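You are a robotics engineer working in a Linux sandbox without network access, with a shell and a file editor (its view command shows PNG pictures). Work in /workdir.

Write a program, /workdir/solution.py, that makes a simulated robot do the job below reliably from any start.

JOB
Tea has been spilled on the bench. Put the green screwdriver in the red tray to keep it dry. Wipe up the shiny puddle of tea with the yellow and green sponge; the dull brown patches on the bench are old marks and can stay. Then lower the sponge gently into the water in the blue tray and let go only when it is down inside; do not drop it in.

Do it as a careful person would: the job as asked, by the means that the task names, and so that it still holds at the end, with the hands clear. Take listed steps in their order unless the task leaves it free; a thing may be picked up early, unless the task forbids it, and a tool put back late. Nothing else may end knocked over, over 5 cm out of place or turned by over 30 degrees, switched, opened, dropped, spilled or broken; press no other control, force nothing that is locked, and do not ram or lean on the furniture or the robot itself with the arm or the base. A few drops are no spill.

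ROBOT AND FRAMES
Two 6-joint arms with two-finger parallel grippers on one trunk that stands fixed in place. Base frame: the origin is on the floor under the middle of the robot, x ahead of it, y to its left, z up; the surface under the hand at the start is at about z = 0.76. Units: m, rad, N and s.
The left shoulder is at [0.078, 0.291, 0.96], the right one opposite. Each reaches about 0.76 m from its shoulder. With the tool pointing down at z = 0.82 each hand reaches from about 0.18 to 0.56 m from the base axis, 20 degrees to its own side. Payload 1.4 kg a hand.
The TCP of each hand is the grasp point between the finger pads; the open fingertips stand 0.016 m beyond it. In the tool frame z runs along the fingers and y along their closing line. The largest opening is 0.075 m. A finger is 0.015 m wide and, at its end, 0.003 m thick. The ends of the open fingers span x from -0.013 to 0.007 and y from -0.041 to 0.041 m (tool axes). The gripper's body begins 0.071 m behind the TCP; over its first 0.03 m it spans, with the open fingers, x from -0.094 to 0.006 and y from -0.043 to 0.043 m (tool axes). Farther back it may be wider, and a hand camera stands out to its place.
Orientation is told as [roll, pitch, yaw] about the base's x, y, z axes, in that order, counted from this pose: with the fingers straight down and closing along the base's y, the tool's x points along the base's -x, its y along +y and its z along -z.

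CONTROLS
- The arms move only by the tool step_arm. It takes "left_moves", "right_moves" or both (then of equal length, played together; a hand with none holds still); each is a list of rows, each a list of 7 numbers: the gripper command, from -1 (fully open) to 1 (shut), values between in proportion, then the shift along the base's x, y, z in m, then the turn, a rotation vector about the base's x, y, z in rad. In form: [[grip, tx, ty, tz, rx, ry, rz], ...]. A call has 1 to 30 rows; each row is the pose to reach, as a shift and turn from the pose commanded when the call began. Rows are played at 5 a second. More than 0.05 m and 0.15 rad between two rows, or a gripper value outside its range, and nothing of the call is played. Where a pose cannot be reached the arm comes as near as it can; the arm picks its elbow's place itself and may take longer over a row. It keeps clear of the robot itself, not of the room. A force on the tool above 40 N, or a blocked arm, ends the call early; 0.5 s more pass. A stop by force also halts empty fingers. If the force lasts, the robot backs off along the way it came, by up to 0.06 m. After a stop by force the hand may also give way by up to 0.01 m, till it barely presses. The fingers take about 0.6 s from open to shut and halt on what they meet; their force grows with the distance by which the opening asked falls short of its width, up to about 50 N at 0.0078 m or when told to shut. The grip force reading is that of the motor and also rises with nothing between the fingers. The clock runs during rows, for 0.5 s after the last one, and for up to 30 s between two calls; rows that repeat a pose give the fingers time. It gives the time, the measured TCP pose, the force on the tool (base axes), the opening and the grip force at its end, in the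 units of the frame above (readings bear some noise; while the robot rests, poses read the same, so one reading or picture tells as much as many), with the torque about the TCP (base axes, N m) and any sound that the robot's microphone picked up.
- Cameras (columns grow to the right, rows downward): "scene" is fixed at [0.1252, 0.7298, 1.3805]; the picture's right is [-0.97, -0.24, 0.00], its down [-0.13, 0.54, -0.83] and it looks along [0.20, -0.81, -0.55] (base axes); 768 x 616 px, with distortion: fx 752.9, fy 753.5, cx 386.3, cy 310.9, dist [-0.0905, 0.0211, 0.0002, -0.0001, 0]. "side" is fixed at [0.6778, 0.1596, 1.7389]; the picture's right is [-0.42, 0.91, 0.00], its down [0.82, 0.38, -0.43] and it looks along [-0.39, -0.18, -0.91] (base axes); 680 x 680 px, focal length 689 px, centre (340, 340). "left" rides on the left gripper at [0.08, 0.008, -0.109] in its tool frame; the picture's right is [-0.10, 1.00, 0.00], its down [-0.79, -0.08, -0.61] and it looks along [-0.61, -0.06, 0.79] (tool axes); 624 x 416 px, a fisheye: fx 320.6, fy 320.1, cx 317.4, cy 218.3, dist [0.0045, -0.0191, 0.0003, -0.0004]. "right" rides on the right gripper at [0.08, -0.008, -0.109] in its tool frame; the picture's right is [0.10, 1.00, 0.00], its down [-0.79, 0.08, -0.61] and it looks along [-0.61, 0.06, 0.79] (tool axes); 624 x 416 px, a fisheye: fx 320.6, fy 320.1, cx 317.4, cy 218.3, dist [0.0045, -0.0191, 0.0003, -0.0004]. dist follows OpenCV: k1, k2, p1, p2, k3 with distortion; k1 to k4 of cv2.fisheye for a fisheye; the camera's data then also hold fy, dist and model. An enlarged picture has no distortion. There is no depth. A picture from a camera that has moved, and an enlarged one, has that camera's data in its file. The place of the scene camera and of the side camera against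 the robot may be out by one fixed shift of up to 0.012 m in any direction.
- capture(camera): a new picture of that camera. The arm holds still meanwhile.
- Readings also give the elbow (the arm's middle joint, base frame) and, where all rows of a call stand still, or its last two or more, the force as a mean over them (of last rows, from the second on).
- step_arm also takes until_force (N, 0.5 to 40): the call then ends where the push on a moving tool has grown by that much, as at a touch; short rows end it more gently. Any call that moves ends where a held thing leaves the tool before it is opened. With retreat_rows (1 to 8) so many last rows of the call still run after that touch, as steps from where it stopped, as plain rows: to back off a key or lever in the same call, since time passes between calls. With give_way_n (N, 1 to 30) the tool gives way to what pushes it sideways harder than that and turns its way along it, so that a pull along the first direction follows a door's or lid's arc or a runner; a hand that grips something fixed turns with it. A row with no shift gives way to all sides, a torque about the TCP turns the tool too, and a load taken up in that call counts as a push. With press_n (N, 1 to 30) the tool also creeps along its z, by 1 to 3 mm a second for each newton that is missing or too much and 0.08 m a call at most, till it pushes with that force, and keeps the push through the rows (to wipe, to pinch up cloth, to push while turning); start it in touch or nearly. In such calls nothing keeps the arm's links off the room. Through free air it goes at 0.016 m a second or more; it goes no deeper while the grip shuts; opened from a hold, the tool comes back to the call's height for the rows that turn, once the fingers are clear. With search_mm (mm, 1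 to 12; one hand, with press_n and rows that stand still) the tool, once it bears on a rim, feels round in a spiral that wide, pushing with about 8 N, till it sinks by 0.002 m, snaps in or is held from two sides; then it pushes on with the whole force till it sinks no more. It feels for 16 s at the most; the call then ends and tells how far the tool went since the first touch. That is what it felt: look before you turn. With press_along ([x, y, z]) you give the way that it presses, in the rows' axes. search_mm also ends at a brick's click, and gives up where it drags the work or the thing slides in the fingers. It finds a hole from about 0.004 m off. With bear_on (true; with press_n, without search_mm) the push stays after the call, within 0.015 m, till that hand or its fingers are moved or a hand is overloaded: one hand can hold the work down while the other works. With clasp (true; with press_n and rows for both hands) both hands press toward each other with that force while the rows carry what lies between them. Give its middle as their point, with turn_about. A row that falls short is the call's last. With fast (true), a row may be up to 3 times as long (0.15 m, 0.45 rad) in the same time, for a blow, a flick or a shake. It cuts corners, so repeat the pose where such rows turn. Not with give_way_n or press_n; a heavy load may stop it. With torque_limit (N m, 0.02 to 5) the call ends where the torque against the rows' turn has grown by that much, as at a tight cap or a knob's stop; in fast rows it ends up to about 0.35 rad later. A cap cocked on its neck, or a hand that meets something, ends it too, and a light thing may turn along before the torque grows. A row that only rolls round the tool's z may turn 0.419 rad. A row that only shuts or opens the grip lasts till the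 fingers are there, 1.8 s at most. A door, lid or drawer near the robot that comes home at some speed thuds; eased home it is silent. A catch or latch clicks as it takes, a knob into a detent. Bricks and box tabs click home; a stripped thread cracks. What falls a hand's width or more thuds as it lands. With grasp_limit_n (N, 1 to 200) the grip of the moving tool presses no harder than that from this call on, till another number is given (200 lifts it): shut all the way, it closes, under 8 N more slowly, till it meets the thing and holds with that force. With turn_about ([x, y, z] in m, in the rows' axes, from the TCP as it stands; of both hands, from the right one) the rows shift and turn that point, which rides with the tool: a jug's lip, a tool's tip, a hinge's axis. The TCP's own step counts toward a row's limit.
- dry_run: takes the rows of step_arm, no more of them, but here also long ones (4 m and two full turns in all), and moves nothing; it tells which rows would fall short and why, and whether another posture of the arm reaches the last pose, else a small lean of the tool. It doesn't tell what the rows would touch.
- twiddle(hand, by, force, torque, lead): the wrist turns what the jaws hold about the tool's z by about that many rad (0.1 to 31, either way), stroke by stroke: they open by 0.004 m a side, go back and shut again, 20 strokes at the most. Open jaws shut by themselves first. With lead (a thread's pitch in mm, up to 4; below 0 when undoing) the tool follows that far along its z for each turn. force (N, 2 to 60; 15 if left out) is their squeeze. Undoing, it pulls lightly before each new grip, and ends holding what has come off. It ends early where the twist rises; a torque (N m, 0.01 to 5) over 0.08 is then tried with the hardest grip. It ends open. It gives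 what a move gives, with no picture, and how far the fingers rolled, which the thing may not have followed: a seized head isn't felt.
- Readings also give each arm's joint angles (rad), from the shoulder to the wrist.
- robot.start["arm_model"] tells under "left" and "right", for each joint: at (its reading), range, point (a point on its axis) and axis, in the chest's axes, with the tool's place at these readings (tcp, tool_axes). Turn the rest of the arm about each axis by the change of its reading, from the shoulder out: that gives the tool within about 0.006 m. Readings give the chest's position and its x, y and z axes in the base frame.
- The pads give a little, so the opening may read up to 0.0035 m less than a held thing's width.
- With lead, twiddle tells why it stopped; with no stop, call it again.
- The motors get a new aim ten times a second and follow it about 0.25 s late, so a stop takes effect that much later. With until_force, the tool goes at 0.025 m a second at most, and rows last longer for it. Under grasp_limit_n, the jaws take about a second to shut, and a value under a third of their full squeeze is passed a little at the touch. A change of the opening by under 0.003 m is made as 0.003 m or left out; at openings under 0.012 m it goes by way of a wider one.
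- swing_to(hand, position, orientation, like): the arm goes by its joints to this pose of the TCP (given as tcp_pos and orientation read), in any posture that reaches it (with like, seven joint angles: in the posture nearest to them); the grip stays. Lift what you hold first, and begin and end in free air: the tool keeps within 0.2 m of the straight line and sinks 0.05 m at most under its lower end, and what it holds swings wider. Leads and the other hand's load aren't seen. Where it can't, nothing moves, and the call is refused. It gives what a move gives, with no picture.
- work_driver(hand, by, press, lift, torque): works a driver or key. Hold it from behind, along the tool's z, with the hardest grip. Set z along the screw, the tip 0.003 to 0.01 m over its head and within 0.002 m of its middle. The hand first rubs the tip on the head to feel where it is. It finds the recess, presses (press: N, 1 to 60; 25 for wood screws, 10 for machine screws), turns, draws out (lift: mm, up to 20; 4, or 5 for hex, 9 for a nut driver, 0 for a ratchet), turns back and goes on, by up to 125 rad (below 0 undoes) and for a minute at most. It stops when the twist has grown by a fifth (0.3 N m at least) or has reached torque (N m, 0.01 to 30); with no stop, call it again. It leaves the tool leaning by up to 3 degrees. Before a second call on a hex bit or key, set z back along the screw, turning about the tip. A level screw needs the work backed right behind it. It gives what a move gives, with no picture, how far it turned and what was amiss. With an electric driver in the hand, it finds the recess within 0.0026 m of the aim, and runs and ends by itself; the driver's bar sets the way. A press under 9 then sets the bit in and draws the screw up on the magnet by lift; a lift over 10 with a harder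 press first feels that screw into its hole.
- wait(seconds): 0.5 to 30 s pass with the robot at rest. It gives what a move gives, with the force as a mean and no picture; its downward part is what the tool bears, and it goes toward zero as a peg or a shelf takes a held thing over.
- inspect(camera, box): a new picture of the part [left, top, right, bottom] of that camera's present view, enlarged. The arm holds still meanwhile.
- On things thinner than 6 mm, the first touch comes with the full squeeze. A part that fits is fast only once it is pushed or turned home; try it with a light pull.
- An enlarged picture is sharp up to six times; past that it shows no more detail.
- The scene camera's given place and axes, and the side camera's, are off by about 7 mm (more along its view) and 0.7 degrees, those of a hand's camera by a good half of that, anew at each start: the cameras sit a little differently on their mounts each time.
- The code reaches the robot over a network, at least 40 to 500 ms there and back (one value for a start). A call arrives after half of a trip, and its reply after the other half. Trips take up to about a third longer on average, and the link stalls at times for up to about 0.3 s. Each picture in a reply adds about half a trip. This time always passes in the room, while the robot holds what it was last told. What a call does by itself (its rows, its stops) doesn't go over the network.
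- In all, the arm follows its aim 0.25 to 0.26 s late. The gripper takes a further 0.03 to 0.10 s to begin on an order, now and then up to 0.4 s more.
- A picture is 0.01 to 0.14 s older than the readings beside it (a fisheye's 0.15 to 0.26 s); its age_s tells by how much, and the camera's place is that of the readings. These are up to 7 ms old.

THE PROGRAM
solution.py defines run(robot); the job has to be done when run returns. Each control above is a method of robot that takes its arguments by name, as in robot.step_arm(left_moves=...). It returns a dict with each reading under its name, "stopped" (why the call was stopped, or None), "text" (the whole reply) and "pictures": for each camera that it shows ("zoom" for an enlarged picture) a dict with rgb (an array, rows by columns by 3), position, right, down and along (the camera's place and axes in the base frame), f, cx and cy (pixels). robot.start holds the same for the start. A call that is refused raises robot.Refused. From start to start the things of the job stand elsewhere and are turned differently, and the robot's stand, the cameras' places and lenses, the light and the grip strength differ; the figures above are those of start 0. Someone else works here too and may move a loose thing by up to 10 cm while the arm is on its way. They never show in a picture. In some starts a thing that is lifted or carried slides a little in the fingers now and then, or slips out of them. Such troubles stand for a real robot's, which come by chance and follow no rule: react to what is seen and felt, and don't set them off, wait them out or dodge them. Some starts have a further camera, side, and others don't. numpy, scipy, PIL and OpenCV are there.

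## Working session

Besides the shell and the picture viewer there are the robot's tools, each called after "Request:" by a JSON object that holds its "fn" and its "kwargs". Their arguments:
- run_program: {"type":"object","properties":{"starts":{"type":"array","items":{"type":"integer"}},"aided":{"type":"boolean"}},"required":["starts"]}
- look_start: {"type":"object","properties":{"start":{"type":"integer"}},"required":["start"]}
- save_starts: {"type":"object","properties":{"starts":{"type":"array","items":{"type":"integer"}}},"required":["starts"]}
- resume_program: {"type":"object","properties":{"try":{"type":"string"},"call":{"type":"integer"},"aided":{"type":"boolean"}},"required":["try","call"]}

Start 0 reads:
t: 0.0
left_tcp_pos: [0.296, 0.1521, 0.9914]
left_orientation: [-0.011, 0.0, -0.002]
left_contact_force: [0.2, 0.2, 0.9]
left_moment: [-0.02, -0.01, 0.02]
left_width: 0.075
left_grasp_force: 0.1
left_joint angles: [0.482, 0.166, 0.0, 1.6, 1.37, 1.562, 0.48]
left_elbow: [0.1161, 0.2709, 1.2201]
right_tcp_pos: [0.2662, -0.0636, 1.0181]
right_orientation: [-0.002, -0.005, 0.004]
right_contact_force: [0.4, -0.3, -0.2]
right_moment: [-0.01, -0.02, 0.01]
right_width: 0.075
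right_grasp_force: 0.0
right_joint angles: [0.761, 0.29, 0.0, 1.337, 1.511, 1.576, 0.756]
right_elbow: [0.1288, -0.2339, 1.213]
chest position: [-0.0, -0.0001, 0.9599]
chest axes: [[1.0, 0.0, 0.0], [0.0, 1.0, 0.0], [0.0, 0.0, 1.0]]
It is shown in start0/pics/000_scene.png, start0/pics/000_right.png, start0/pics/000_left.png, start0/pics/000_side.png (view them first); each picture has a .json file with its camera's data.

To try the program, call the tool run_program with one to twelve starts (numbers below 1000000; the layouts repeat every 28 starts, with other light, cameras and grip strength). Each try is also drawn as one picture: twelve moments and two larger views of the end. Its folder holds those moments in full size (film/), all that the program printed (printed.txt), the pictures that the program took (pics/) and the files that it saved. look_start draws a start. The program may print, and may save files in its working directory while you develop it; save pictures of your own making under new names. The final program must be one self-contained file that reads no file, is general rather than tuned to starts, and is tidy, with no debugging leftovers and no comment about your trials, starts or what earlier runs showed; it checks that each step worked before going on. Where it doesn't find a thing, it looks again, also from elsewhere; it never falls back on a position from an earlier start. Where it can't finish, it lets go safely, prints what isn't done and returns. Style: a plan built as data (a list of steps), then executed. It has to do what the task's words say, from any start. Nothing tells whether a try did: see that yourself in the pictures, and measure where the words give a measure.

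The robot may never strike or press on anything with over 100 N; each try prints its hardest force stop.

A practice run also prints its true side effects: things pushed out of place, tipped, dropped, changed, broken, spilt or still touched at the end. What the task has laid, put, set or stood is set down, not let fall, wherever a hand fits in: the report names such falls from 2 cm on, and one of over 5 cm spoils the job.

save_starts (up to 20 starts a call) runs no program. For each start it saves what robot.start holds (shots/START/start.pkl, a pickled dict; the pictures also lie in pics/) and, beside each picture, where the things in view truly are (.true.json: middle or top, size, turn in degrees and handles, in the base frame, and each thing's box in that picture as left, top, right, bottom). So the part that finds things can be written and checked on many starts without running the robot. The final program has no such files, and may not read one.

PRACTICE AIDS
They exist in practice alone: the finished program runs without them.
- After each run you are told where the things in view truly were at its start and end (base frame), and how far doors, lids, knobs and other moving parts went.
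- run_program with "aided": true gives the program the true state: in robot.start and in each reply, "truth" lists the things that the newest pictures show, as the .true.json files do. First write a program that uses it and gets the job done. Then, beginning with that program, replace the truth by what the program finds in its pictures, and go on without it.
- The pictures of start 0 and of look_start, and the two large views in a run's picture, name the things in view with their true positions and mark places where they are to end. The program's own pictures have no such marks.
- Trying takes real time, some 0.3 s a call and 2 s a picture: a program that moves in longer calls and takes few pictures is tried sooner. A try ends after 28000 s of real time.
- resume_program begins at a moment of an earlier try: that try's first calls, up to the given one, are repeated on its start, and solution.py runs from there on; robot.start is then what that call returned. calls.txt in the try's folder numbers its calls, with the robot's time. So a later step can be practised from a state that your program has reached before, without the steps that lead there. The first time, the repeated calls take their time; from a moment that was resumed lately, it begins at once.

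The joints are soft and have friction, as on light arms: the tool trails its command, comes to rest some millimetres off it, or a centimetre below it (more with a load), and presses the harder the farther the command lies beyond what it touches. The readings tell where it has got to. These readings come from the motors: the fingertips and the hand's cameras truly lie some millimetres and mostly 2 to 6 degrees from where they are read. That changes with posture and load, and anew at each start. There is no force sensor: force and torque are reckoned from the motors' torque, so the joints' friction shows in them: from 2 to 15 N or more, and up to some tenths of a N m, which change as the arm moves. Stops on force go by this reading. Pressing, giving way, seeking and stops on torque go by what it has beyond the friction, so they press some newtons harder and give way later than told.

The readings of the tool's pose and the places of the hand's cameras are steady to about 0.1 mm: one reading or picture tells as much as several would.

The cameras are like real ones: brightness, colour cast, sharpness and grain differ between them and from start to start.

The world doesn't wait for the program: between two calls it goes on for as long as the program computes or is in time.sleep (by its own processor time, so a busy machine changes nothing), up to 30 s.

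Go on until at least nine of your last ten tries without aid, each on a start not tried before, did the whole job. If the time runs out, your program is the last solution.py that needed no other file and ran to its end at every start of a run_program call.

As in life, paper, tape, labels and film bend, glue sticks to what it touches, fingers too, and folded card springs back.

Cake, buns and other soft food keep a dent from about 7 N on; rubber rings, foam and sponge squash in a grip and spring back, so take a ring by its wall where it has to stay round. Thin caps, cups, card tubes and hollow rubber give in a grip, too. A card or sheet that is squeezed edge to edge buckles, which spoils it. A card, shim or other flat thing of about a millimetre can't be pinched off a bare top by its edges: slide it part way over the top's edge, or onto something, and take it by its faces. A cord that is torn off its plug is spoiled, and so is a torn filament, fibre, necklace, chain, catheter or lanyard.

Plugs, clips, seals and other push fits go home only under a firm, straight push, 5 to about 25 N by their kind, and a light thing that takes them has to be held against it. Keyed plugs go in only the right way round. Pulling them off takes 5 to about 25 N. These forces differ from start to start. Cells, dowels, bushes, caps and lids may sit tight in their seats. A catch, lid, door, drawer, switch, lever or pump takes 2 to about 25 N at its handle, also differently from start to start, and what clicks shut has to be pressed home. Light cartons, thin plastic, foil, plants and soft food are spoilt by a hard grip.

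```bash
cd /workdir; ls -laR . | head -50; cat start0/pics/*.json; nproc; free -g; python3 -c "import numpy, scipy, cv2, PIL; print(numpy.__version__, scipy.__version__, cv2.__version__, PIL.__version__)"; python3 --version
```

```text
.:
total 16
drwxr-xr-x  4 agent agent 4096 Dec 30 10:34 .
drwxr-xr-x 22 root  root  4096 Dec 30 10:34 ..
drwxr-xr-x  2 agent agent 4096 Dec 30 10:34 pics
drwxr-xr-x  3 agent agent 4096 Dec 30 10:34 start0

./pics:
total 8
drwxr-xr-x 2 agent agent 4096 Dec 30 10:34 .
drwxr-xr-x 4 agent agent 4096 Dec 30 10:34 ..

./start0:
total 12
drwxr-xr-x 3 agent agent 4096 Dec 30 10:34 .
drwxr-xr-x 4 agent agent 4096 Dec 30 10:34 ..
drwxr-xr-x 2 agent agent 4096 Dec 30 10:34 pics

./start0/pics:
total 2064
drwxr-xr-x 2 agent agent   4096 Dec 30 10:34 .
drwxr-xr-x 3 agent agent   4096 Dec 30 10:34 ..
-rw-r--r-- 1 agent agent    274 Jan  1  1970 000_left.json
-rw-r--r-- 1 agent agent 336008 Jan  1  1970 000_left.png
-rw-r--r-- 1 agent agent    277 Jan  1  1970 000_right.json
-rw-r--r-- 1 agent agent 369872 Jan  1  1970 000_right.png
-rw-r--r-- 1 agent agent    278 Jan  1  1970 000_scene.json
-rw-r--r-- 1 agent agent 624291 Jan  1  1970 000_scene.png
-rw-r--r-- 1 agent agent    196 Jan  1  1970 000_side.json
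-rw-r--r-- 1 agent agent 747540 Jan  1  1970 000_side.png
{"position": [0.2164, 0.1615, 1.1018], "right": [0.0994, 0.995, -0.0105], "down": [0.7869, -0.0721, 0.6129], "along": [0.6092, -0.0692, -0.79], "f": 320.6, "cx": 317.4, "cy": 218.3, "fy": 320.1, "dist": [0.0045, -0.0191, 0.0003, -0.0004], "model": "fisheye", "age_s": 0.257}{"position": [0.1857, -0.0731, 1.1275], "right": [-0.1017, 0.9948, -0.0026], "down": [0.7837, 0.0817, 0.6157], "along": [0.6127, 0.0606, -0.7881], "f": 320.6, "cx": 317.4, "cy": 218.3, "fy": 320.1, "dist": [0.0045, -0.0191, 0.0003, -0.0004], "model": "fisheye", "age_s": 0.197}{"position": [0.1252, 0.7298, 1.3805], "right": [-0.9712, -0.2381, 0.0], "down": [-0.1315, 0.5362, -0.8338], "along": [0.1985, -0.8098, -0.5521], "f": 752.9, "cx": 386.3, "cy": 310.9, "fy": 753.5, "dist": [-0.0905, 0.0211, 0.0002, -0.0001, 0], "model": "radial", "age_s": 0.032}{"position": [0.6778, 0.1596, 1.7389], "right": [-0.42, 0.9075, 0.0], "down": [0.8214, 0.3801, -0.4253], "along": [-0.3859, -0.1786, -0.9051], "f": 689.1, "cx": 340.0, "cy": 340.0, "age_s": 0.034}2
               total        used        free      shared  buff/cache   available
Mem:               3           0           3           0           0           3
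Swap:              0           0           0
2.3.5 1.16.1 4.12.0 12.3.0
Python 3.13.15
```

View /workdir/start0/pics/000_scene.png

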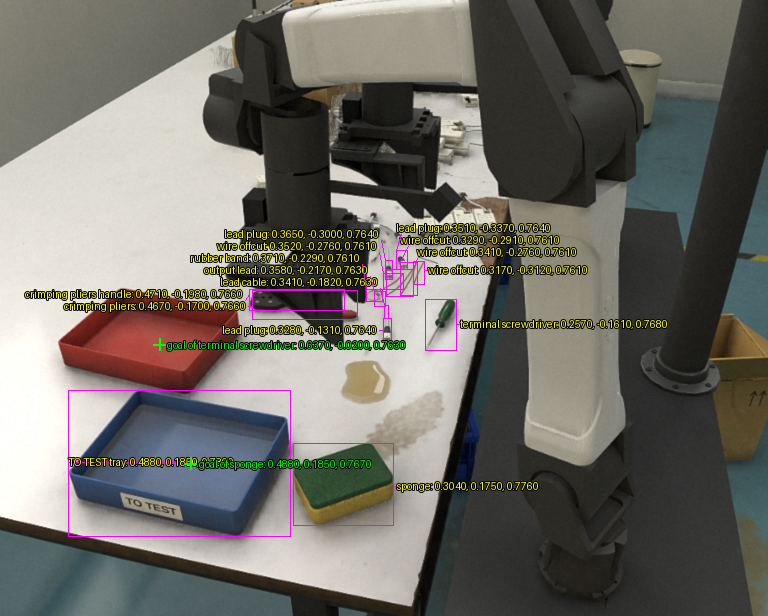

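View /workdir/start0/pics/000_side.png

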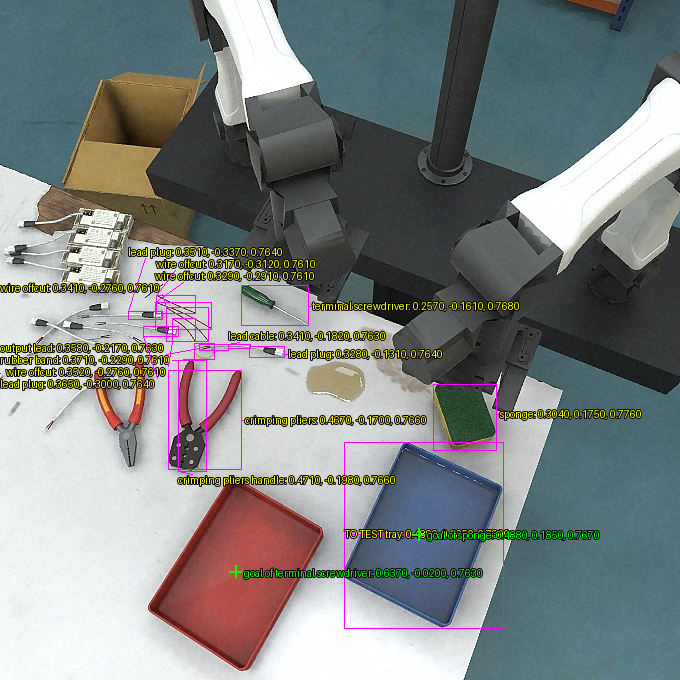

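View /workdir/start0/pics/000_left.png

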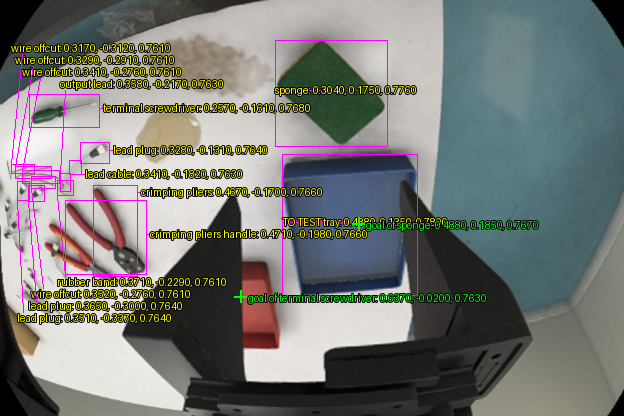

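View /workdir/start0/pics/000_right.png

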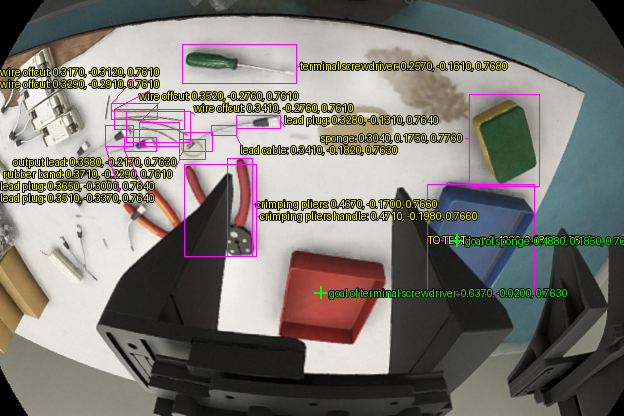

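Request:
{"fn": "save_starts", "kwargs": {"starts": [0,1,2,3,4,5,6,7,8,9,10,11,12,13,14,15,16,17,18,19]}}

```text
shots/0: start.pkl, pics/000_scene.true.json, pics/000_right.true.json, pics/000_left.true.json, pics/000_side.true.json
shots/1: start.pkl, pics/000_scene.true.json, pics/000_right.true.json, pics/000_left.true.json, pics/000_side.true.json
shots/2: start.pkl, pics/000_scene.true.json, pics/000_right.true.json, pics/000_left.true.json, pics/000_side.true.json
shots/3: start.pkl, pics/000_scene.true.json, pics/000_right.true.json, pics/000_left.true.json, pics/000_side.true.json
shots/4: start.pkl, pics/000_scene.true.json, pics/000_right.true.json, pics/000_left.true.json, pics/000_side.true.json
shots/5: start.pkl, pics/000_scene.true.json, pics/000_right.true.json, pics/000_left.true.json, pics/000_side.true.json
shots/6: start.pkl, pics/000_scene.true.json, pics/000_right.true.json, pics/000_left.true.json, pics/000_side.true.json
shots/7: start.pkl, pics/000_scene.true.json, pics/000_right.true.json, pics/000_left.true.json, pics/000_side.true.json
shots/8: start.pkl, pics/000_scene.true.json, pics/000_right.true.json, pics/000_left.true.json, pics/000_side.true.json
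shots/9: start.pkl, pics/000_scene.true.json, pics/000_right.true.json, pics/000_left.true.json, pics/000_side.true.json
shots/10: start.pkl, pics/000_scene.true.json, pics/000_right.true.json, pics/000_left.true.json, pics/000_side.true.json
shots/11: start.pkl, pics/000_scene.true.json, pics/000_right.true.json, pics/000_left.true.json, pics/000_side.true.json
shots/12: start.pkl, pics/000_scene.true.json, pics/000_right.true.json, pics/000_left.true.json, pics/000_side.true.json
shots/13: start.pkl, pics/000_scene.true.json, pics/000_right.true.json, pics/000_left.true.json, pics/000_side.true.json
shots/14: start.pkl, pics/000_scene.true.json, pics/000_right.true.json, pics/000_left.true.json, pics/000_side.true.json
shots/15: start.pkl, pics/000_scene.true.json, pics/000_right.true.json, pics/000_left.true.json, pics/000_side.true.json
shots/16: start.pkl, pics/000_scene.true.json, pics/000_right.true.json, pics/000_left.true.json, pics/000_side.true.json
shots/17: start.pkl, pics/000_scene.true.json, pics/000_right.true.json, pics/000_left.true.json, pics/000_side.true.json
shots/18: start.pkl, pics/000_scene.true.json, pics/000_right.true.json, pics/000_left.true.json, pics/000_side.true.json
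shots/19: start.pkl, pics/000_scene.true.json, pics/000_right.true.json, pics/000_left.true.json, pics/000_side.true.json
```

```bash
cd /workdir; ls shots/0 shots/0/pics; cat shots/0/pics/000_side.true.json; python3 -c "
import pickle
s=pickle.load(open('shots/0/start.pkl','rb'))
for k,v in s.items():
    if k=='pictures':
        for c,p in v.items(): print(c,{a:(b if a!='rgb' else b.shape) for a,b in p.items()})
    else: print(k,':',v)
"
```

```text
shots/0:
pics
start.pkl

shots/0/pics:
000_left.json
000_left.png
000_left.true.json
000_right.json
000_right.png
000_right.true.json
000_scene.json
000_scene.png
000_scene.true.json
000_side.json
000_side.png
000_side.true.json
{"time_s": 0.0, "things": [{"name": "terminal screwdriver", "centre": [0.257, -0.161, 0.768], "size": [0.126, 0.018, 0.016], "yaw": 83.0, "tilt": 0, "foot_top_z": [0.76, 0.776], "box": [241, 285, 308, 325]}, {"name": "tray reject", "top": [0.637, -0.02, 0.763], "size": [0.188, 0.138], "yaw": -5.0}, {"name": "sponge", "centre": [0.304, 0.175, 0.776], "corners": [[0.358, 0.18, 0.789], [0.32, 0.226, 0.763], [0.25, 0.17, 0.763], [0.288, 0.124, 0.763]], "top_z": 0.792, "box": [433, 384, 496, 450]}, {"name": "TO TEST tray", "centre": [0.488, 0.185, 0.78], "size": [0.2, 0.15, 0.04], "yaw": 179.0, "tilt": 0, "foot_top_z": [0.76, 0.8], "box": [344, 442, 503, 628]}, {"name": "lead plug", "centre": [0.328, -0.131, 0.764], "moves": "turns", "axis": [-0.97, -0.26, 0.0], "pivot": [0.335, -0.166, 0.763], "now": 0.0, "shut_open": [0.0, 75.0], "box": [249, 346, 284, 357]}, {"name": "lead cable", "centre": [0.341, -0.182, 0.763], "moves": "turns", "axis": [-0.91, -0.41, 0.0], "pivot": [0.347, -0.198, 0.763], "now": -0.0, "shut_open": [0.0, 75.0], "box": [228, 344, 250, 348]}, {"name": "output lead", "centre": [0.358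, -0.217, 0.763], "size": [0.01, 0.004, 0.05], "yaw": -141.0, "tilt": 88, "foot_top_z": [0.76, 0.766], "box": [199, 344, 228, 350]}, {"name": "rubber band", "centre": [0.371, -0.229, 0.761], "size": [0.035, 0.027, 0.003], "yaw": -90.0, "tilt": 0, "foot_top_z": [0.76, 0.763], "box": [194, 343, 214, 359]}, {"name": "crimping pliers", "centre": [0.467, -0.17, 0.766], "size": [0.161, 0.067, 0.017], "yaw": 12.0, "tilt": 0, "foot_top_z": [0.758, 0.775], "box": [168, 370, 241, 469]}, {"name": "wire offcut", "centre": [0.341, -0.276, 0.761], "size": [0.092, 0.026, 0.003], "yaw": -90.0, "tilt": 0, "foot_top_z": [0.76, 0.763], "box": [166, 307, 208, 341]}, {"name": "wire offcut", "centre": [0.352, -0.276, 0.761], "size": [0.055, 0.023, 0.003], "yaw": -90.0, "tilt": 0, "foot_top_z": [0.76, 0.763], "box": [172, 318, 195, 341]}, {"name": "wire offcut", "centre": [0.329, -0.291, 0.761], "size": [0.108, 0.008, 0.002], "yaw": -90.0, "tilt": 0, "foot_top_z": [0.76, 0.762], "box": [155, 302, 211, 329]}, {"name": "crimping pliers handle", "centre": [0.471, -0.198, 0.766], "moves": "turns", "axis": [0.0, 0.0, 1.0], "pivot": [0.503, -0.174, 0.766], "now": 0.0, "shut_open": [0.0, 32.0], "box": [178, 360, 206, 471]}, {"name": "wire offcut", "centre": [0.317, -0.312, 0.761], "size": [0.075, 0.005, 0.002], "yaw": -90.0, "tilt": 0, "foot_top_z": [0.76, 0.762], "box": [156, 295, 195, 313]}, {"name": "lead plug", "centre": [0.365, -0.3, 0.764], "moves": "turns", "axis": [-0.97, -0.23, 0.0], "pivot": [0.374, -0.336, 0.763], "now": -0.1, "shut_open": [0.0, 75.0], "box": [143, 326, 178, 336]}, {"name": "lead plug", "centre": [0.351, -0.337, 0.764], "moves": "turns", "axis": [-0.91, -0.41, 0.0], "pivot": [0.366, -0.369, 0.763], "now": -0.1, "shut_open": [0.0, 75.0], "box": [128, 311, 162, 319]}]}stopped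 : None
text : t: 0.0
left_tcp_pos: [0.296, 0.1521, 0.9914]
left_orientation: [-0.011, 0.0, -0.002]
left_contact_force: [0.2, 0.2, 0.9]
left_moment: [-0.02, -0.01, 0.02]
left_width: 0.075
left_grasp_force: 0.1
left_joint angles: [0.482, 0.166, 0.0, 1.6, 1.37, 1.562, 0.48]
left_elbow: [0.1161, 0.2709, 1.2201]
right_tcp_pos: [0.2662, -0.0636, 1.0181]
right_orientation: [-0.002, -0.005, 0.004]
right_contact_force: [0.4, -0.3, -0.2]
right_moment: [-0.01, -0.02, 0.01]
right_width: 0.075
right_grasp_force: 0.0
right_joint angles: [0.761, 0.29, 0.0, 1.337, 1.511, 1.576, 0.756]
right_elbow: [0.1288, -0.2339, 1.213]
chest position: [-0.0, -0.0001, 0.9599]
chest axes: [[1.0, 0.0, 0.0], [0.0, 1.0, 0.0], [0.0, 0.0, 1.0]]
t : 0.0
left_tcp_pos : [0.296, 0.1521, 0.9914]
left_orientation : [-0.011, 0.0, -0.002]
left_contact_force : [0.2, 0.2, 0.9]
left_moment : [-0.02, -0.01, 0.02]
left_width : 0.075
left_grasp_force : 0.1
left_joint angles : [0.482, 0.166, 0.0, 1.6, 1.37, 1.562, 0.48]
left_elbow : [0.1161, 0.2709, 1.2201]
right_tcp_pos : [0.2662, -0.0636, 1.0181]
right_orientation : [-0.002, -0.005, 0.004]
right_contact_force : [0.4, -0.3, -0.2]
right_moment : [-0.01, -0.02, 0.01]
right_width : 0.075
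right_grasp_force : 0.0
right_joint angles : [0.761, 0.29, 0.0, 1.337, 1.511, 1.576, 0.756]
right_elbow : [0.1288, -0.2339, 1.213]
chest position : [-0.0, -0.0001, 0.9599]
chest axes : [[1.0, 0.0, 0.0], [0.0, 1.0, 0.0], [0.0, 0.0, 1.0]]
scene {'position': array([0.1252, 0.7298, 1.3805]), 'right': array([-0.9712, -0.2381,  0.    ]), 'down': array([-0.1315,  0.5362, -0.8338]), 'along': array([ 0.1985, -0.8098, -0.5521]), 'f': 752.9, 'cx': 386.3, 'cy': 310.9, 'fy': 753.5, 'dist': array([-0.0905,  0.0211,  0.0002, -0.0001,  0.    ]), 'model': 'radial', 'age_s': 0.032, 'rgb': (616, 768, 3)}
right {'position': array([ 0.1857, -0.0731,  1.1275]), 'right': array([-0.1017,  0.9948, -0.0026]), 'down': array([0.7837, 0.0817, 0.6157]), 'along': array([ 0.6127,  0.0606, -0.7881]), 'f': 320.6, 'cx': 317.4, 'cy': 218.3, 'fy': 320.1, 'dist': array([ 0.0045, -0.0191,  0.0003, -0.0004]), 'model': 'fisheye', 'age_s': 0.197, 'rgb': (416, 624, 3)}
left {'position': array([0.2164, 0.1615, 1.1018]), 'right': array([ 0.0994,  0.995 , -0.0105]), 'down': array([ 0.7869, -0.0721,  0.6129]), 'along': array([ 0.6092, -0.0692, -0.79  ]), 'f': 320.6, 'cx': 317.4, 'cy': 218.3, 'fy': 320.1, 'dist': array([ 0.0045, -0.0191,  0.0003, -0.0004]), 'model': 'fisheye', 'age_s': 0.257, 'rgb': (416, 624, 3)}
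side {'position': array([0.6778, 0.1596, 1.7389]), 'right': array([-0.42  ,  0.9075,  0.    ]), 'down': array([ 0.8214,  0.3801, -0.4253]), 'along': array([-0.3859, -0.1786, -0.9051]), 'f': 689.1, 'cx': 340.0, 'cy': 340.0, 'age_s': 0.034, 'rgb': (680, 680, 3)}
arm_model : {'left': {'at': [0.48223, 0.16528, 0.0, 1.59977, 1.37096, 1.56172, 0.47997], 'range': [[-2.58309, 3.01942], [-1.53589, 2.05949], [0.0, 0.0], [0.03491, 3.05433], [-1.53589, 1.53589], [0.03491, 3.10669], [-2.05949, 2.05949]], 'point': [[0.06, 0.3, -0.0409], [0.0777, 0.2907, 0.0], [0.0777, 0.2907, 0.0], [0.1162, 0.2706, 0.2604], [0.3395, 0.1537, 0.272], [0.3748, 0.1352, 0.1982], [0.3399, 0.1532, 0.1627]], 'axis': [[0.0, 0.0, -1.0], [0.4637, 0.886, 0.0], [0.0, 0.0, 0.0], [0.4637, 0.886, 0.0], [0.4637, 0.886, 0.0], [0.886, -0.4637, 0.0056], [-0.0008, 0.0107, 0.9999]], 'slides': [False, False, False, False, False, False, False], 'tcp': [0.296, 0.1519, 0.0316], 'tool_axes': [[-1.0, 0.0022, -0.0008], [0.0022, 0.9999, -0.0107], [0.0008, -0.0107, -0.9999]]}, 'right': {'at': [0.76044, 0.29025, 0.0, 1.33745, 1.51111, 1.57621, 0.75643], 'range': [[-2.58309, 3.01942], [-1.53589, 2.05949], [0.0, 0.0], [0.03491, 3.05433], [-1.53589, 1.53589], [0.03491, 3.10669], [-2.05949, 2.05949]], 'point': [[0.06, -0.3, -0.0409], [0.0745, -0.2862, 0.0], [0.0745, -0.2862, 0.0], [0.1292, -0.2341, 0.253], [0.3089, -0.0632, 0.2989], [0.3377, -0.0358, 0.225], [0.3093, -0.0631, 0.1896]], 'axis': [[0.0, 0.0, 1.0], [-0.6892, 0.7245, 0.0], [0.0, 0.0, 0.0], [-0.6892, 0.7245, 0.0], [-0.6892, 0.7245, 0.0], [-0.7245, -0.6892, -0.0026], [0.0056, -0.0021, -1.0]], 'slides': [False, False, False, False, False, False, False], 'tcp': [0.266, -0.0636, 0.0583], 'tool_axes': [[-1.0, -0.0039, -0.0056], [-0.0039, 1.0, -0.0021], [0.0056, -0.0021, -1.0]]}}
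```

Request:
{"fn": "save_starts", "kwargs": {"starts": [20,21,22,23,24,25,26,27,28,29,30,31,32,33,34,35,36,37,38,39]}}

```text
shots/20: start.pkl, pics/000_scene.true.json, pics/000_right.true.json, pics/000_left.true.json, pics/000_side.true.json
shots/21: start.pkl, pics/000_scene.true.json, pics/000_right.true.json, pics/000_left.true.json, pics/000_side.true.json
shots/22: start.pkl, pics/000_scene.true.json, pics/000_right.true.json, pics/000_left.true.json, pics/000_side.true.json
shots/23: start.pkl, pics/000_scene.true.json, pics/000_right.true.json, pics/000_left.true.json, pics/000_side.true.json
shots/24: start.pkl, pics/000_scene.true.json, pics/000_right.true.json, pics/000_left.true.json, pics/000_side.true.json
shots/25: start.pkl, pics/000_scene.true.json, pics/000_right.true.json, pics/000_left.true.json, pics/000_side.true.json
shots/26: start.pkl, pics/000_scene.true.json, pics/000_right.true.json, pics/000_left.true.json, pics/000_side.true.json
shots/27: start.pkl, pics/000_scene.true.json, pics/000_right.true.json, pics/000_left.true.json, pics/000_side.true.json
shots/28: start.pkl, pics/000_scene.true.json, pics/000_right.true.json, pics/000_left.true.json, pics/000_side.true.json
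shots/29: start.pkl, pics/000_scene.true.json, pics/000_right.true.json, pics/000_left.true.json, pics/000_side.true.json
shots/30: start.pkl, pics/000_scene.true.json, pics/000_right.true.json, pics/000_left.true.json, pics/000_side.true.json
shots/31: start.pkl, pics/000_scene.true.json, pics/000_right.true.json, pics/000_left.true.json, pics/000_side.true.json
shots/32: start.pkl, pics/000_scene.true.json, pics/000_right.true.json, pics/000_left.true.json, pics/000_side.true.json
shots/33: start.pkl, pics/000_scene.true.json, pics/000_right.true.json, pics/000_left.true.json, pics/000_side.true.json
shots/34: start.pkl, pics/000_scene.true.json, pics/000_right.true.json, pics/000_left.true.json, pics/000_side.true.json
shots/35: start.pkl, pics/000_scene.true.json, pics/000_right.true.json, pics/000_left.true.json, pics/000_side.true.json
shots/36: start.pkl, pics/000_scene.true.json, pics/000_right.true.json, pics/000_left.true.json, pics/000_side.true.json
shots/37: start.pkl, pics/000_scene.true.json, pics/000_right.true.json, pics/000_left.true.json, pics/000_side.true.json
shots/38: start.pkl, pics/000_scene.true.json, pics/000_right.true.json, pics/000_left.true.json, pics/000_side.true.json
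shots/39: start.pkl, pics/000_scene.true.json, pics/000_right.true.json, pics/000_left.true.json, pics/000_side.true.json
```

```bash
cd /workdir; cat > summ.py <<'E'
import pickle,json,glob,sys,os
import numpy as np
for i in range(40):
    if not os.path.exists(f'shots/{i}/start.pkl'): continue
    s=pickle.load(open(f'shots/{i}/start.pkl','rb'))
    th={}
    for f in glob.glob(f'shots/{i}/pics/*.true.json'):
        for t in json.load(open(f))['things']:
            th.setdefault(t['name'],t)
    def g(n):
        t=th.get(n)
        if not t: return None
        return (t.get('centre') or t.get('top')), t.get('yaw')
    print(i,list(s['pictures'].keys())[3:], 'sd',g('terminal screwdriver'),'red',g('tray reject'),'blue',g('TO TEST tray'),'sp',g('sponge'))
    print('    ',sorted(set(th)-{'terminal screwdriver','tray reject','TO TEST tray','sponge'}), s['pictures']['scene']['position'])
E
python3 summ.py
```

```text
0 ['side'] sd ([0.257, -0.161, 0.768], 83.0) red ([0.637, -0.02, 0.763], -5.0) blue ([0.488, 0.185, 0.78], 179.0) sp ([0.304, 0.175, 0.776], None)
     ['crimping pliers', 'crimping pliers handle', 'lead cable', 'lead plug', 'output lead', 'rubber band', 'wire offcut'] [0.1252 0.7298 1.3805]
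1 ['side'] sd ([0.311, -0.23, 0.768], 78.0) red ([0.617, -0.061, 0.763], -177.0) blue ([0.604, 0.133, 0.78], -14.0) sp ([0.432, 0.088, 0.776], None)
     ['crimping pliers', 'crimping pliers handle', 'lead cable', 'lead plug', 'output lead', 'rubber band', 'wire offcut'] [ 0.9413 -0.2331  1.5285]
2 ['side'] sd ([0.384, -0.101, 0.768], 4.0) red ([0.581, 0.012, 0.763], -96.0) blue ([0.738, 0.229, 0.78], 3.0) sp ([0.519, 0.213, 0.776], None)
     ['lead cable', 'output lead', 'wire offcut', 'wired led driver'] [0.6868 0.5265 1.5398]
3 ['side'] sd ([0.318, -0.197, 0.768], -116.0) red ([0.59, -0.01, 0.763], 0.0) blue ([0.622, 0.203, 0.78], 130.0) sp ([0.404, 0.222, 0.776], None)
     ['crimping pliers', 'lead cable', 'lead plug', 'output lead', 'rubber band', 'wire offcut'] [0.9351 0.3655 1.5081]
4 ['side'] sd ([0.349, -0.191, 0.768], -31.0) red ([0.64, -0.01, 0.763], 0.0) blue ([0.649, 0.206, 0.78], 160.0) sp ([0.459, 0.18, 0.776], None)
     ['lead cable', 'output lead', 'wire offcut', 'wired led driver'] [1.058  0.0539 1.4638]
5 ['side'] sd ([0.257, -0.089, 0.768], -122.0) red ([0.54, 0.04, 0.763], 0.0) blue ([0.549, 0.259, 0.78], 98.0) sp ([0.32, 0.165, 0.776], None)
     ['crimping pliers', 'crimping pliers handle', 'lead cable', 'lead plug', 'output lead', 'rubber band', 'wire offcut'] [ 0.8367 -0.1105  1.5439]
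6 ['side'] sd ([0.321, -0.294, 0.768], -94.0) red ([0.59, -0.01, 0.763], 0.0) blue ([0.593, 0.171, 0.78], -2.0) sp ([0.355, 0.11, 0.776], None)
     ['crimping pliers', 'crimping pliers handle', 'lead cable', 'lead plug', 'output lead', 'rubber band', 'wire offcut'] [ 1.2472 -0.2897  1.6828]
7 ['side'] sd ([0.226, -0.077, 0.768], -117.0) red ([0.54, 0.04, 0.763], 0.0) blue ([0.543, 0.258, 0.78], -53.0) sp ([0.276, 0.308, 0.776], None)
     ['REJECT tray', 'crimping pliers', 'crimping pliers handle', 'lead cable', 'lead plug', 'output lead', 'rubber band', 'wire offcut'] [ 0.801  -0.1859  1.5754]
8 ['side'] sd ([0.236, -0.152, 0.768], 81.0) red ([0.54, -0.01, 0.763], 0.0) blue ([0.471, 0.21, 0.78], -139.0) sp ([0.279, 0.245, 0.776], None)
     ['crimping pliers', 'crimping pliers handle', 'lead cable', 'lead plug', 'output lead', 'rubber band', 'wire offcut'] [ 0.9303 -0.1876  1.4893]
9 ['side'] sd ([0.312, -0.235, 0.768], 90.0) red ([0.64, -0.01, 0.763], 0.0) blue ([0.706, 0.192, 0.78], 162.0) sp ([0.393, 0.234, 0.776], None)
     ['crimping pliers', 'crimping pliers handle', 'lead cable', 'lead plug', 'output lead', 'rubber band', 'wire offcut'] [1.0583 0.2291 1.5678]
10 ['side'] sd ([0.277, -0.232, 0.768], -63.0) red ([0.59, -0.01, 0.763], 0.0) blue ([0.637, 0.207, 0.78], 58.0) sp ([0.36, 0.258, 0.776], None)
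     ['crimping pliers', 'crimping pliers handle', 'lead cable', 'lead plug', 'output lead', 'rubber band', 'wire offcut'] [ 1.1119 -0.0728  1.4331]
11 ['side'] sd ([0.252, -0.259, 0.768], -128.0) red ([0.54, -0.01, 0.763], 0.0) blue ([0.596, 0.211, 0.78], -133.0) sp ([0.322, 0.102, 0.776], None)
     ['crimping pliers', 'crimping pliers handle', 'lead cable', 'lead plug', 'output lead', 'rubber band', 'wire offcut'] [1.0647 0.0443 1.4616]
12 ['side'] sd ([0.26, -0.23, 0.768], -77.0) red ([0.54, -0.01, 0.763], 0.0) blue ([0.53, 0.225, 0.78], -165.0) sp ([0.352, 0.243, 0.776], None)
     ['crimping pliers', 'crimping pliers handle', 'lead cable', 'lead plug', 'output lead', 'rubber band', 'wire offcut'] [ 1.286  -0.0141  1.6483]
13 ['side'] sd ([0.314, -0.107, 0.768], 95.0) red ([0.64, -0.01, 0.763], 0.0) blue ([0.627, 0.186, 0.78], 160.0) sp ([0.381, 0.216, 0.776], None)
     ['crimping pliers', 'crimping pliers handle', 'lead cable', 'lead plug', 'output lead', 'rubber band', 'wire offcut'] [1.2793 0.5149 1.6179]
14 ['side'] sd ([0.314, -0.245, 0.768], -39.0) red ([0.621, -0.069, 0.763], 174.0) blue ([0.539, 0.13, 0.78], -3.0) sp ([0.336, 0.15, 0.776], None)
     ['crimping pliers', 'crimping pliers handle', 'lead cable', 'lead plug', 'output lead', 'rubber band', 'wire offcut'] [ 1.3728 -0.0667  1.5656]
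15 ['side'] sd ([0.254, -0.217, 0.768], -151.0) red ([0.558, -0.001, 0.763], 3.0) blue ([0.543, 0.224, 0.78], -91.0) sp ([0.342, 0.237, 0.776], None)
     ['REJECT tray', 'crimping pliers', 'crimping pliers handle', 'lead cable', 'lead plug', 'output lead', 'rubber band', 'wire offcut'] [0.9332 0.0453 1.552 ]
16 ['side'] sd ([0.268, -0.102, 0.768], 162.0) red ([0.537, 0.051, 0.763], -5.0) blue ([0.459, 0.266, 0.78], -79.0) sp ([0.276, 0.262, 0.776], None)
     ['REJECT tray', 'crimping pliers', 'crimping pliers handle', 'lead cable', 'lead plug', 'output lead', 'rubber band', 'wire offcut'] [ 1.014  -0.0566  1.3983]
17 ['side'] sd ([0.246, -0.169, 0.768], -112.0) red ([0.54, -0.01, 0.763], 0.0) blue ([0.482, 0.211, 0.78], -76.0) sp ([0.279, 0.169, 0.776], None)
     ['REJECT tray', 'crimping pliers', 'crimping pliers handle', 'lead cable', 'lead plug', 'output lead', 'rubber band', 'wire offcut'] [ 0.9159 -0.2957  1.3905]
18 ['side'] sd ([0.312, -0.251, 0.768], 29.0) red ([0.59, -0.01, 0.763], 0.0) blue ([0.647, 0.209, 0.78], 48.0) sp ([0.425, 0.201, 0.776], None)
     ['crimping pliers', 'crimping pliers handle', 'lead cable', 'lead plug', 'output lead', 'rubber band', 'wire offcut'] [ 0.9443 -0.2374  1.6266]
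19 ['side'] sd ([0.288, -0.267, 0.768], -47.0) red ([0.507, -0.012, 0.763], 175.0) blue ([0.471, 0.214, 0.78], -82.0) sp ([0.275, 0.207, 0.776], None)
     ['REJECT tray', 'crimping pliers', 'crimping pliers handle', 'lead cable', 'lead plug', 'output lead', 'rubber band', 'wire offcut'] [0.9743 0.2103 1.4126]
20 ['side'] sd ([0.29, -0.332, 0.768], 61.0) red ([0.625, -0.079, 0.763], 2.0) blue ([0.639, 0.164, 0.78], -95.0) sp ([0.361, 0.166, 0.776], None)
     ['crimping pliers', 'crimping pliers handle', 'lead cable', 'lead plug', 'output lead', 'rubber band', 'wire offcut'] [0.9408 0.1394 1.5919]
21 ['side'] sd ([0.247, -0.228, 0.768], 43.0) red ([0.54, 0.04, 0.763], 0.0) blue ([0.576, 0.265, 0.78], 107.0) sp ([0.323, 0.248, 0.776], None)
     ['crimping pliers', 'crimping pliers handle', 'lead cable', 'lead plug', 'output lead', 'rubber band', 'wire offcut'] [ 0.5223 -0.5129  1.6479]
22 ['side'] sd ([0.317, -0.302, 0.768], 152.0) red ([0.575, 0.015, 0.763], -4.0) blue ([0.603, 0.21, 0.78], -12.0) sp ([0.368, 0.201, 0.776], None)
     ['crimping pliers', 'crimping pliers handle', 'lead cable', 'lead plug', 'output lead', 'rubber band', 'wire offcut'] [ 1.0154 -0.379   1.4615]
23 ['side'] sd ([0.349, -0.083, 0.768], 59.0) red ([0.679, 0.043, 0.763], 177.0) blue ([0.658, 0.238, 0.78], 10.0) sp ([0.39, 0.303, 0.776], None)
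     ['crimping pliers', 'lead cable', 'lead plug', 'output lead', 'rubber band', 'wire offcut'] [ 1.1343 -0.1096  1.4048]
24 ['side'] sd ([0.291, -0.253, 0.768], 88.0) red ([0.571, -0.021, 0.763], 0.0) blue ([0.573, 0.198, 0.78], -157.0) sp ([0.374, 0.184, 0.776], None)
     ['crimping pliers', 'crimping pliers handle', 'lead cable', 'lead plug', 'output lead', 'rubber band', 'wire offcut'] [ 0.9111 -0.1195  1.6149]
25 ['side'] sd ([0.298, -0.223, 0.768], 161.0) red ([0.576, 0.032, 0.763], -172.0) blue ([0.524, 0.261, 0.78], -72.0) sp ([0.35, 0.279, 0.776], None)
     ['crimping pliers', 'lead cable', 'lead plug', 'output lead', 'rubber band', 'wire offcut'] [0.6844 0.4699 1.6461]
26 ['side'] sd ([0.295, -0.276, 0.768], -53.0) red ([0.59, -0.06, 0.763], 0.0) blue ([0.622, 0.157, 0.78], 7.0) sp ([0.386, 0.195, 0.776], None)
     ['crimping pliers', 'crimping pliers handle', 'lead cable', 'lead plug', 'output lead', 'rubber band', 'wire offcut'] [ 1.1169 -0.1931  1.3288]
27 ['side'] sd ([0.315, -0.182, 0.768], -56.0) red ([0.59, -0.01, 0.763], 0.0) blue ([0.539, 0.195, 0.78], 15.0) sp ([0.337, 0.14, 0.776], None)
     ['crimping pliers', 'crimping pliers handle', 'lead cable', 'lead plug', 'output lead', 'rubber band', 'wire offcut'] [ 9.294e-01 -1.300e-03  1.527e+00]
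28 ['side'] sd ([0.257, -0.161, 0.768], 83.0) red ([0.637, -0.02, 0.763], -5.0) blue ([0.488, 0.185, 0.78], 179.0) sp ([0.304, 0.175, 0.776], None)
     ['crimping pliers', 'crimping pliers handle', 'lead cable', 'lead plug', 'output lead', 'rubber band', 'wire offcut'] [ 1.0635 -0.1028  1.4536]
29 ['side'] sd ([0.311, -0.23, 0.768], 78.0) red ([0.617, -0.061, 0.763], -177.0) blue ([0.604, 0.133, 0.78], -14.0) sp ([0.432, 0.088, 0.776], None)
     ['crimping pliers', 'crimping pliers handle', 'lead cable', 'lead plug', 'output lead', 'rubber band', 'wire offcut'] [ 0.7571 -0.4552  1.5544]
30 ['side'] sd ([0.384, -0.101, 0.768], 4.0) red ([0.581, 0.012, 0.763], -96.0) blue ([0.738, 0.229, 0.78], 3.0) sp ([0.519, 0.213, 0.776], None)
     ['lead cable', 'output lead', 'wire offcut', 'wired led driver'] [ 1.1395 -0.1669  1.4817]
31 ['side'] sd ([0.318, -0.197, 0.768], -116.0) red ([0.59, -0.01, 0.763], 0.0) blue ([0.622, 0.203, 0.78], 130.0) sp ([0.404, 0.222, 0.776], None)
     ['crimping pliers', 'crimping pliers handle', 'lead cable', 'lead plug', 'output lead', 'rubber band', 'wire offcut'] [ 0.5022 -0.6566  1.4089]
32 ['side'] sd ([0.349, -0.191, 0.768], -31.0) red ([0.64, -0.01, 0.763], 0.0) blue ([0.649, 0.206, 0.78], 160.0) sp ([0.459, 0.18, 0.776], None)
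     ['crimping pliers', 'lead cable', 'lead plug', 'output lead', 'rubber band', 'wire offcut'] [ 1.069  -0.193   1.4505]
33 ['side'] sd ([0.257, -0.089, 0.768], -122.0) red ([0.54, 0.04, 0.763], 0.0) blue ([0.549, 0.259, 0.78], 98.0) sp ([0.32, 0.165, 0.776], None)
     ['crimping pliers', 'crimping pliers handle', 'lead cable', 'lead plug', 'output lead', 'rubber band', 'wire offcut'] [ 0.5981 -0.4492  1.4733]
34 ['side'] sd ([0.321, -0.294, 0.768], -94.0) red ([0.59, -0.01, 0.763], 0.0) blue ([0.593, 0.171, 0.78], -2.0) sp ([0.355, 0.11, 0.776], None)
     ['crimping pliers', 'crimping pliers handle', 'lead cable', 'lead plug', 'output lead', 'rubber band', 'wire offcut'] [ 0.9682 -0.099   1.5029]
35 ['side'] sd ([0.226, -0.077, 0.768], -117.0) red ([0.54, 0.04, 0.763], 0.0) blue ([0.543, 0.258, 0.78], -53.0) sp ([0.276, 0.308, 0.776], None)
     ['crimping pliers', 'crimping pliers handle', 'lead cable', 'lead plug', 'output lead', 'rubber band', 'wire offcut'] [0.9786 0.4392 1.3928]
36 ['side'] sd ([0.236, -0.152, 0.768], 81.0) red ([0.54, -0.01, 0.763], 0.0) blue ([0.471, 0.21, 0.78], -139.0) sp ([0.279, 0.245, 0.776], None)
     ['REJECT tray', 'crimping pliers', 'crimping pliers handle', 'lead cable', 'lead plug', 'output lead', 'rubber band', 'wire offcut'] [ 0.9776 -0.2413  1.9064]
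37 ['side'] sd ([0.312, -0.235, 0.768], 90.0) red ([0.64, -0.01, 0.763], 0.0) blue ([0.706, 0.192, 0.78], 162.0) sp ([0.393, 0.234, 0.776], None)
     ['crimping pliers', 'lead cable', 'lead plug', 'output lead', 'rubber band', 'wire offcut'] [0.782  0.408  1.6751]
38 ['side'] sd ([0.277, -0.232, 0.768], -63.0) red ([0.59, -0.01, 0.763], 0.0) blue ([0.637, 0.207, 0.78], 58.0) sp ([0.36, 0.258, 0.776], None)
     ['crimping pliers', 'crimping pliers handle', 'lead cable', 'lead plug', 'output lead', 'rubber band', 'wire offcut'] [1.0961 0.3253 1.3671]
39 ['side'] sd ([0.252, -0.259, 0.768], -128.0) red ([0.54, -0.01, 0.763], 0.0) blue ([0.596, 0.211, 0.78], -133.0) sp ([0.322, 0.102, 0.776], None)
     ['crimping pliers', 'crimping pliers handle', 'lead cable', 'lead plug', 'output lead', 'rubber band', 'wire offcut'] [ 1.0625 -0.2013  1.4219]
```

```bash
cd /workdir; mkdir -p tmp; cat > mont.py <<'E'
import pickle,sys,cv2,numpy as np
def mont(ims,cols,w,path,labels=None):
    out=[]
    h=int(max(im.shape[0]*w/im.shape[1] for im in ims))
    for i,im in enumerate(ims):
        r=cv2.resize(im,(w,int(im.shape[0]*w/im.shape[1])),interpolation=cv2.INTER_AREA)
        if r.ndim==2: r=np.dstack([r]*3)
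        c=np.zeros((h,w,3),np.uint8); c[:r.shape[0]]=r[:h]
        if labels: cv2.putText(c,str(labels[i]),(4,18),0,0.6,(255,0,255),2)
        out.append(c)
    while len(out)%cols: out.append(np.zeros((h,w,3),np.uint8))
    M=np.vstack([np.hstack(out[i:i+cols]) for i in range(0,len(out),cols)])
    cv2.imwrite(path,M[...,::-1])
if __name__=='__main__':
    cam=sys.argv[1]; ids=range(int(sys.argv[2]),int(sys.argv[3]))
    ims=[pickle.load(open(f'shots/{i}/start.pkl','rb'))['pictures'][cam]['rgb'] for i in ids]
    mont(ims,int(sys.argv[4]),int(sys.argv[5]),f'tmp/m_{cam}_{sys.argv[2]}.png',list(ids))
E
python3 mont.py scene 1 13 4 480; python3 mont.py side 1 13 4 480; python3 mont.py right 1 13 4 480;  python3 mont.py left 1 13 4 480
```

```text
(no output)
```

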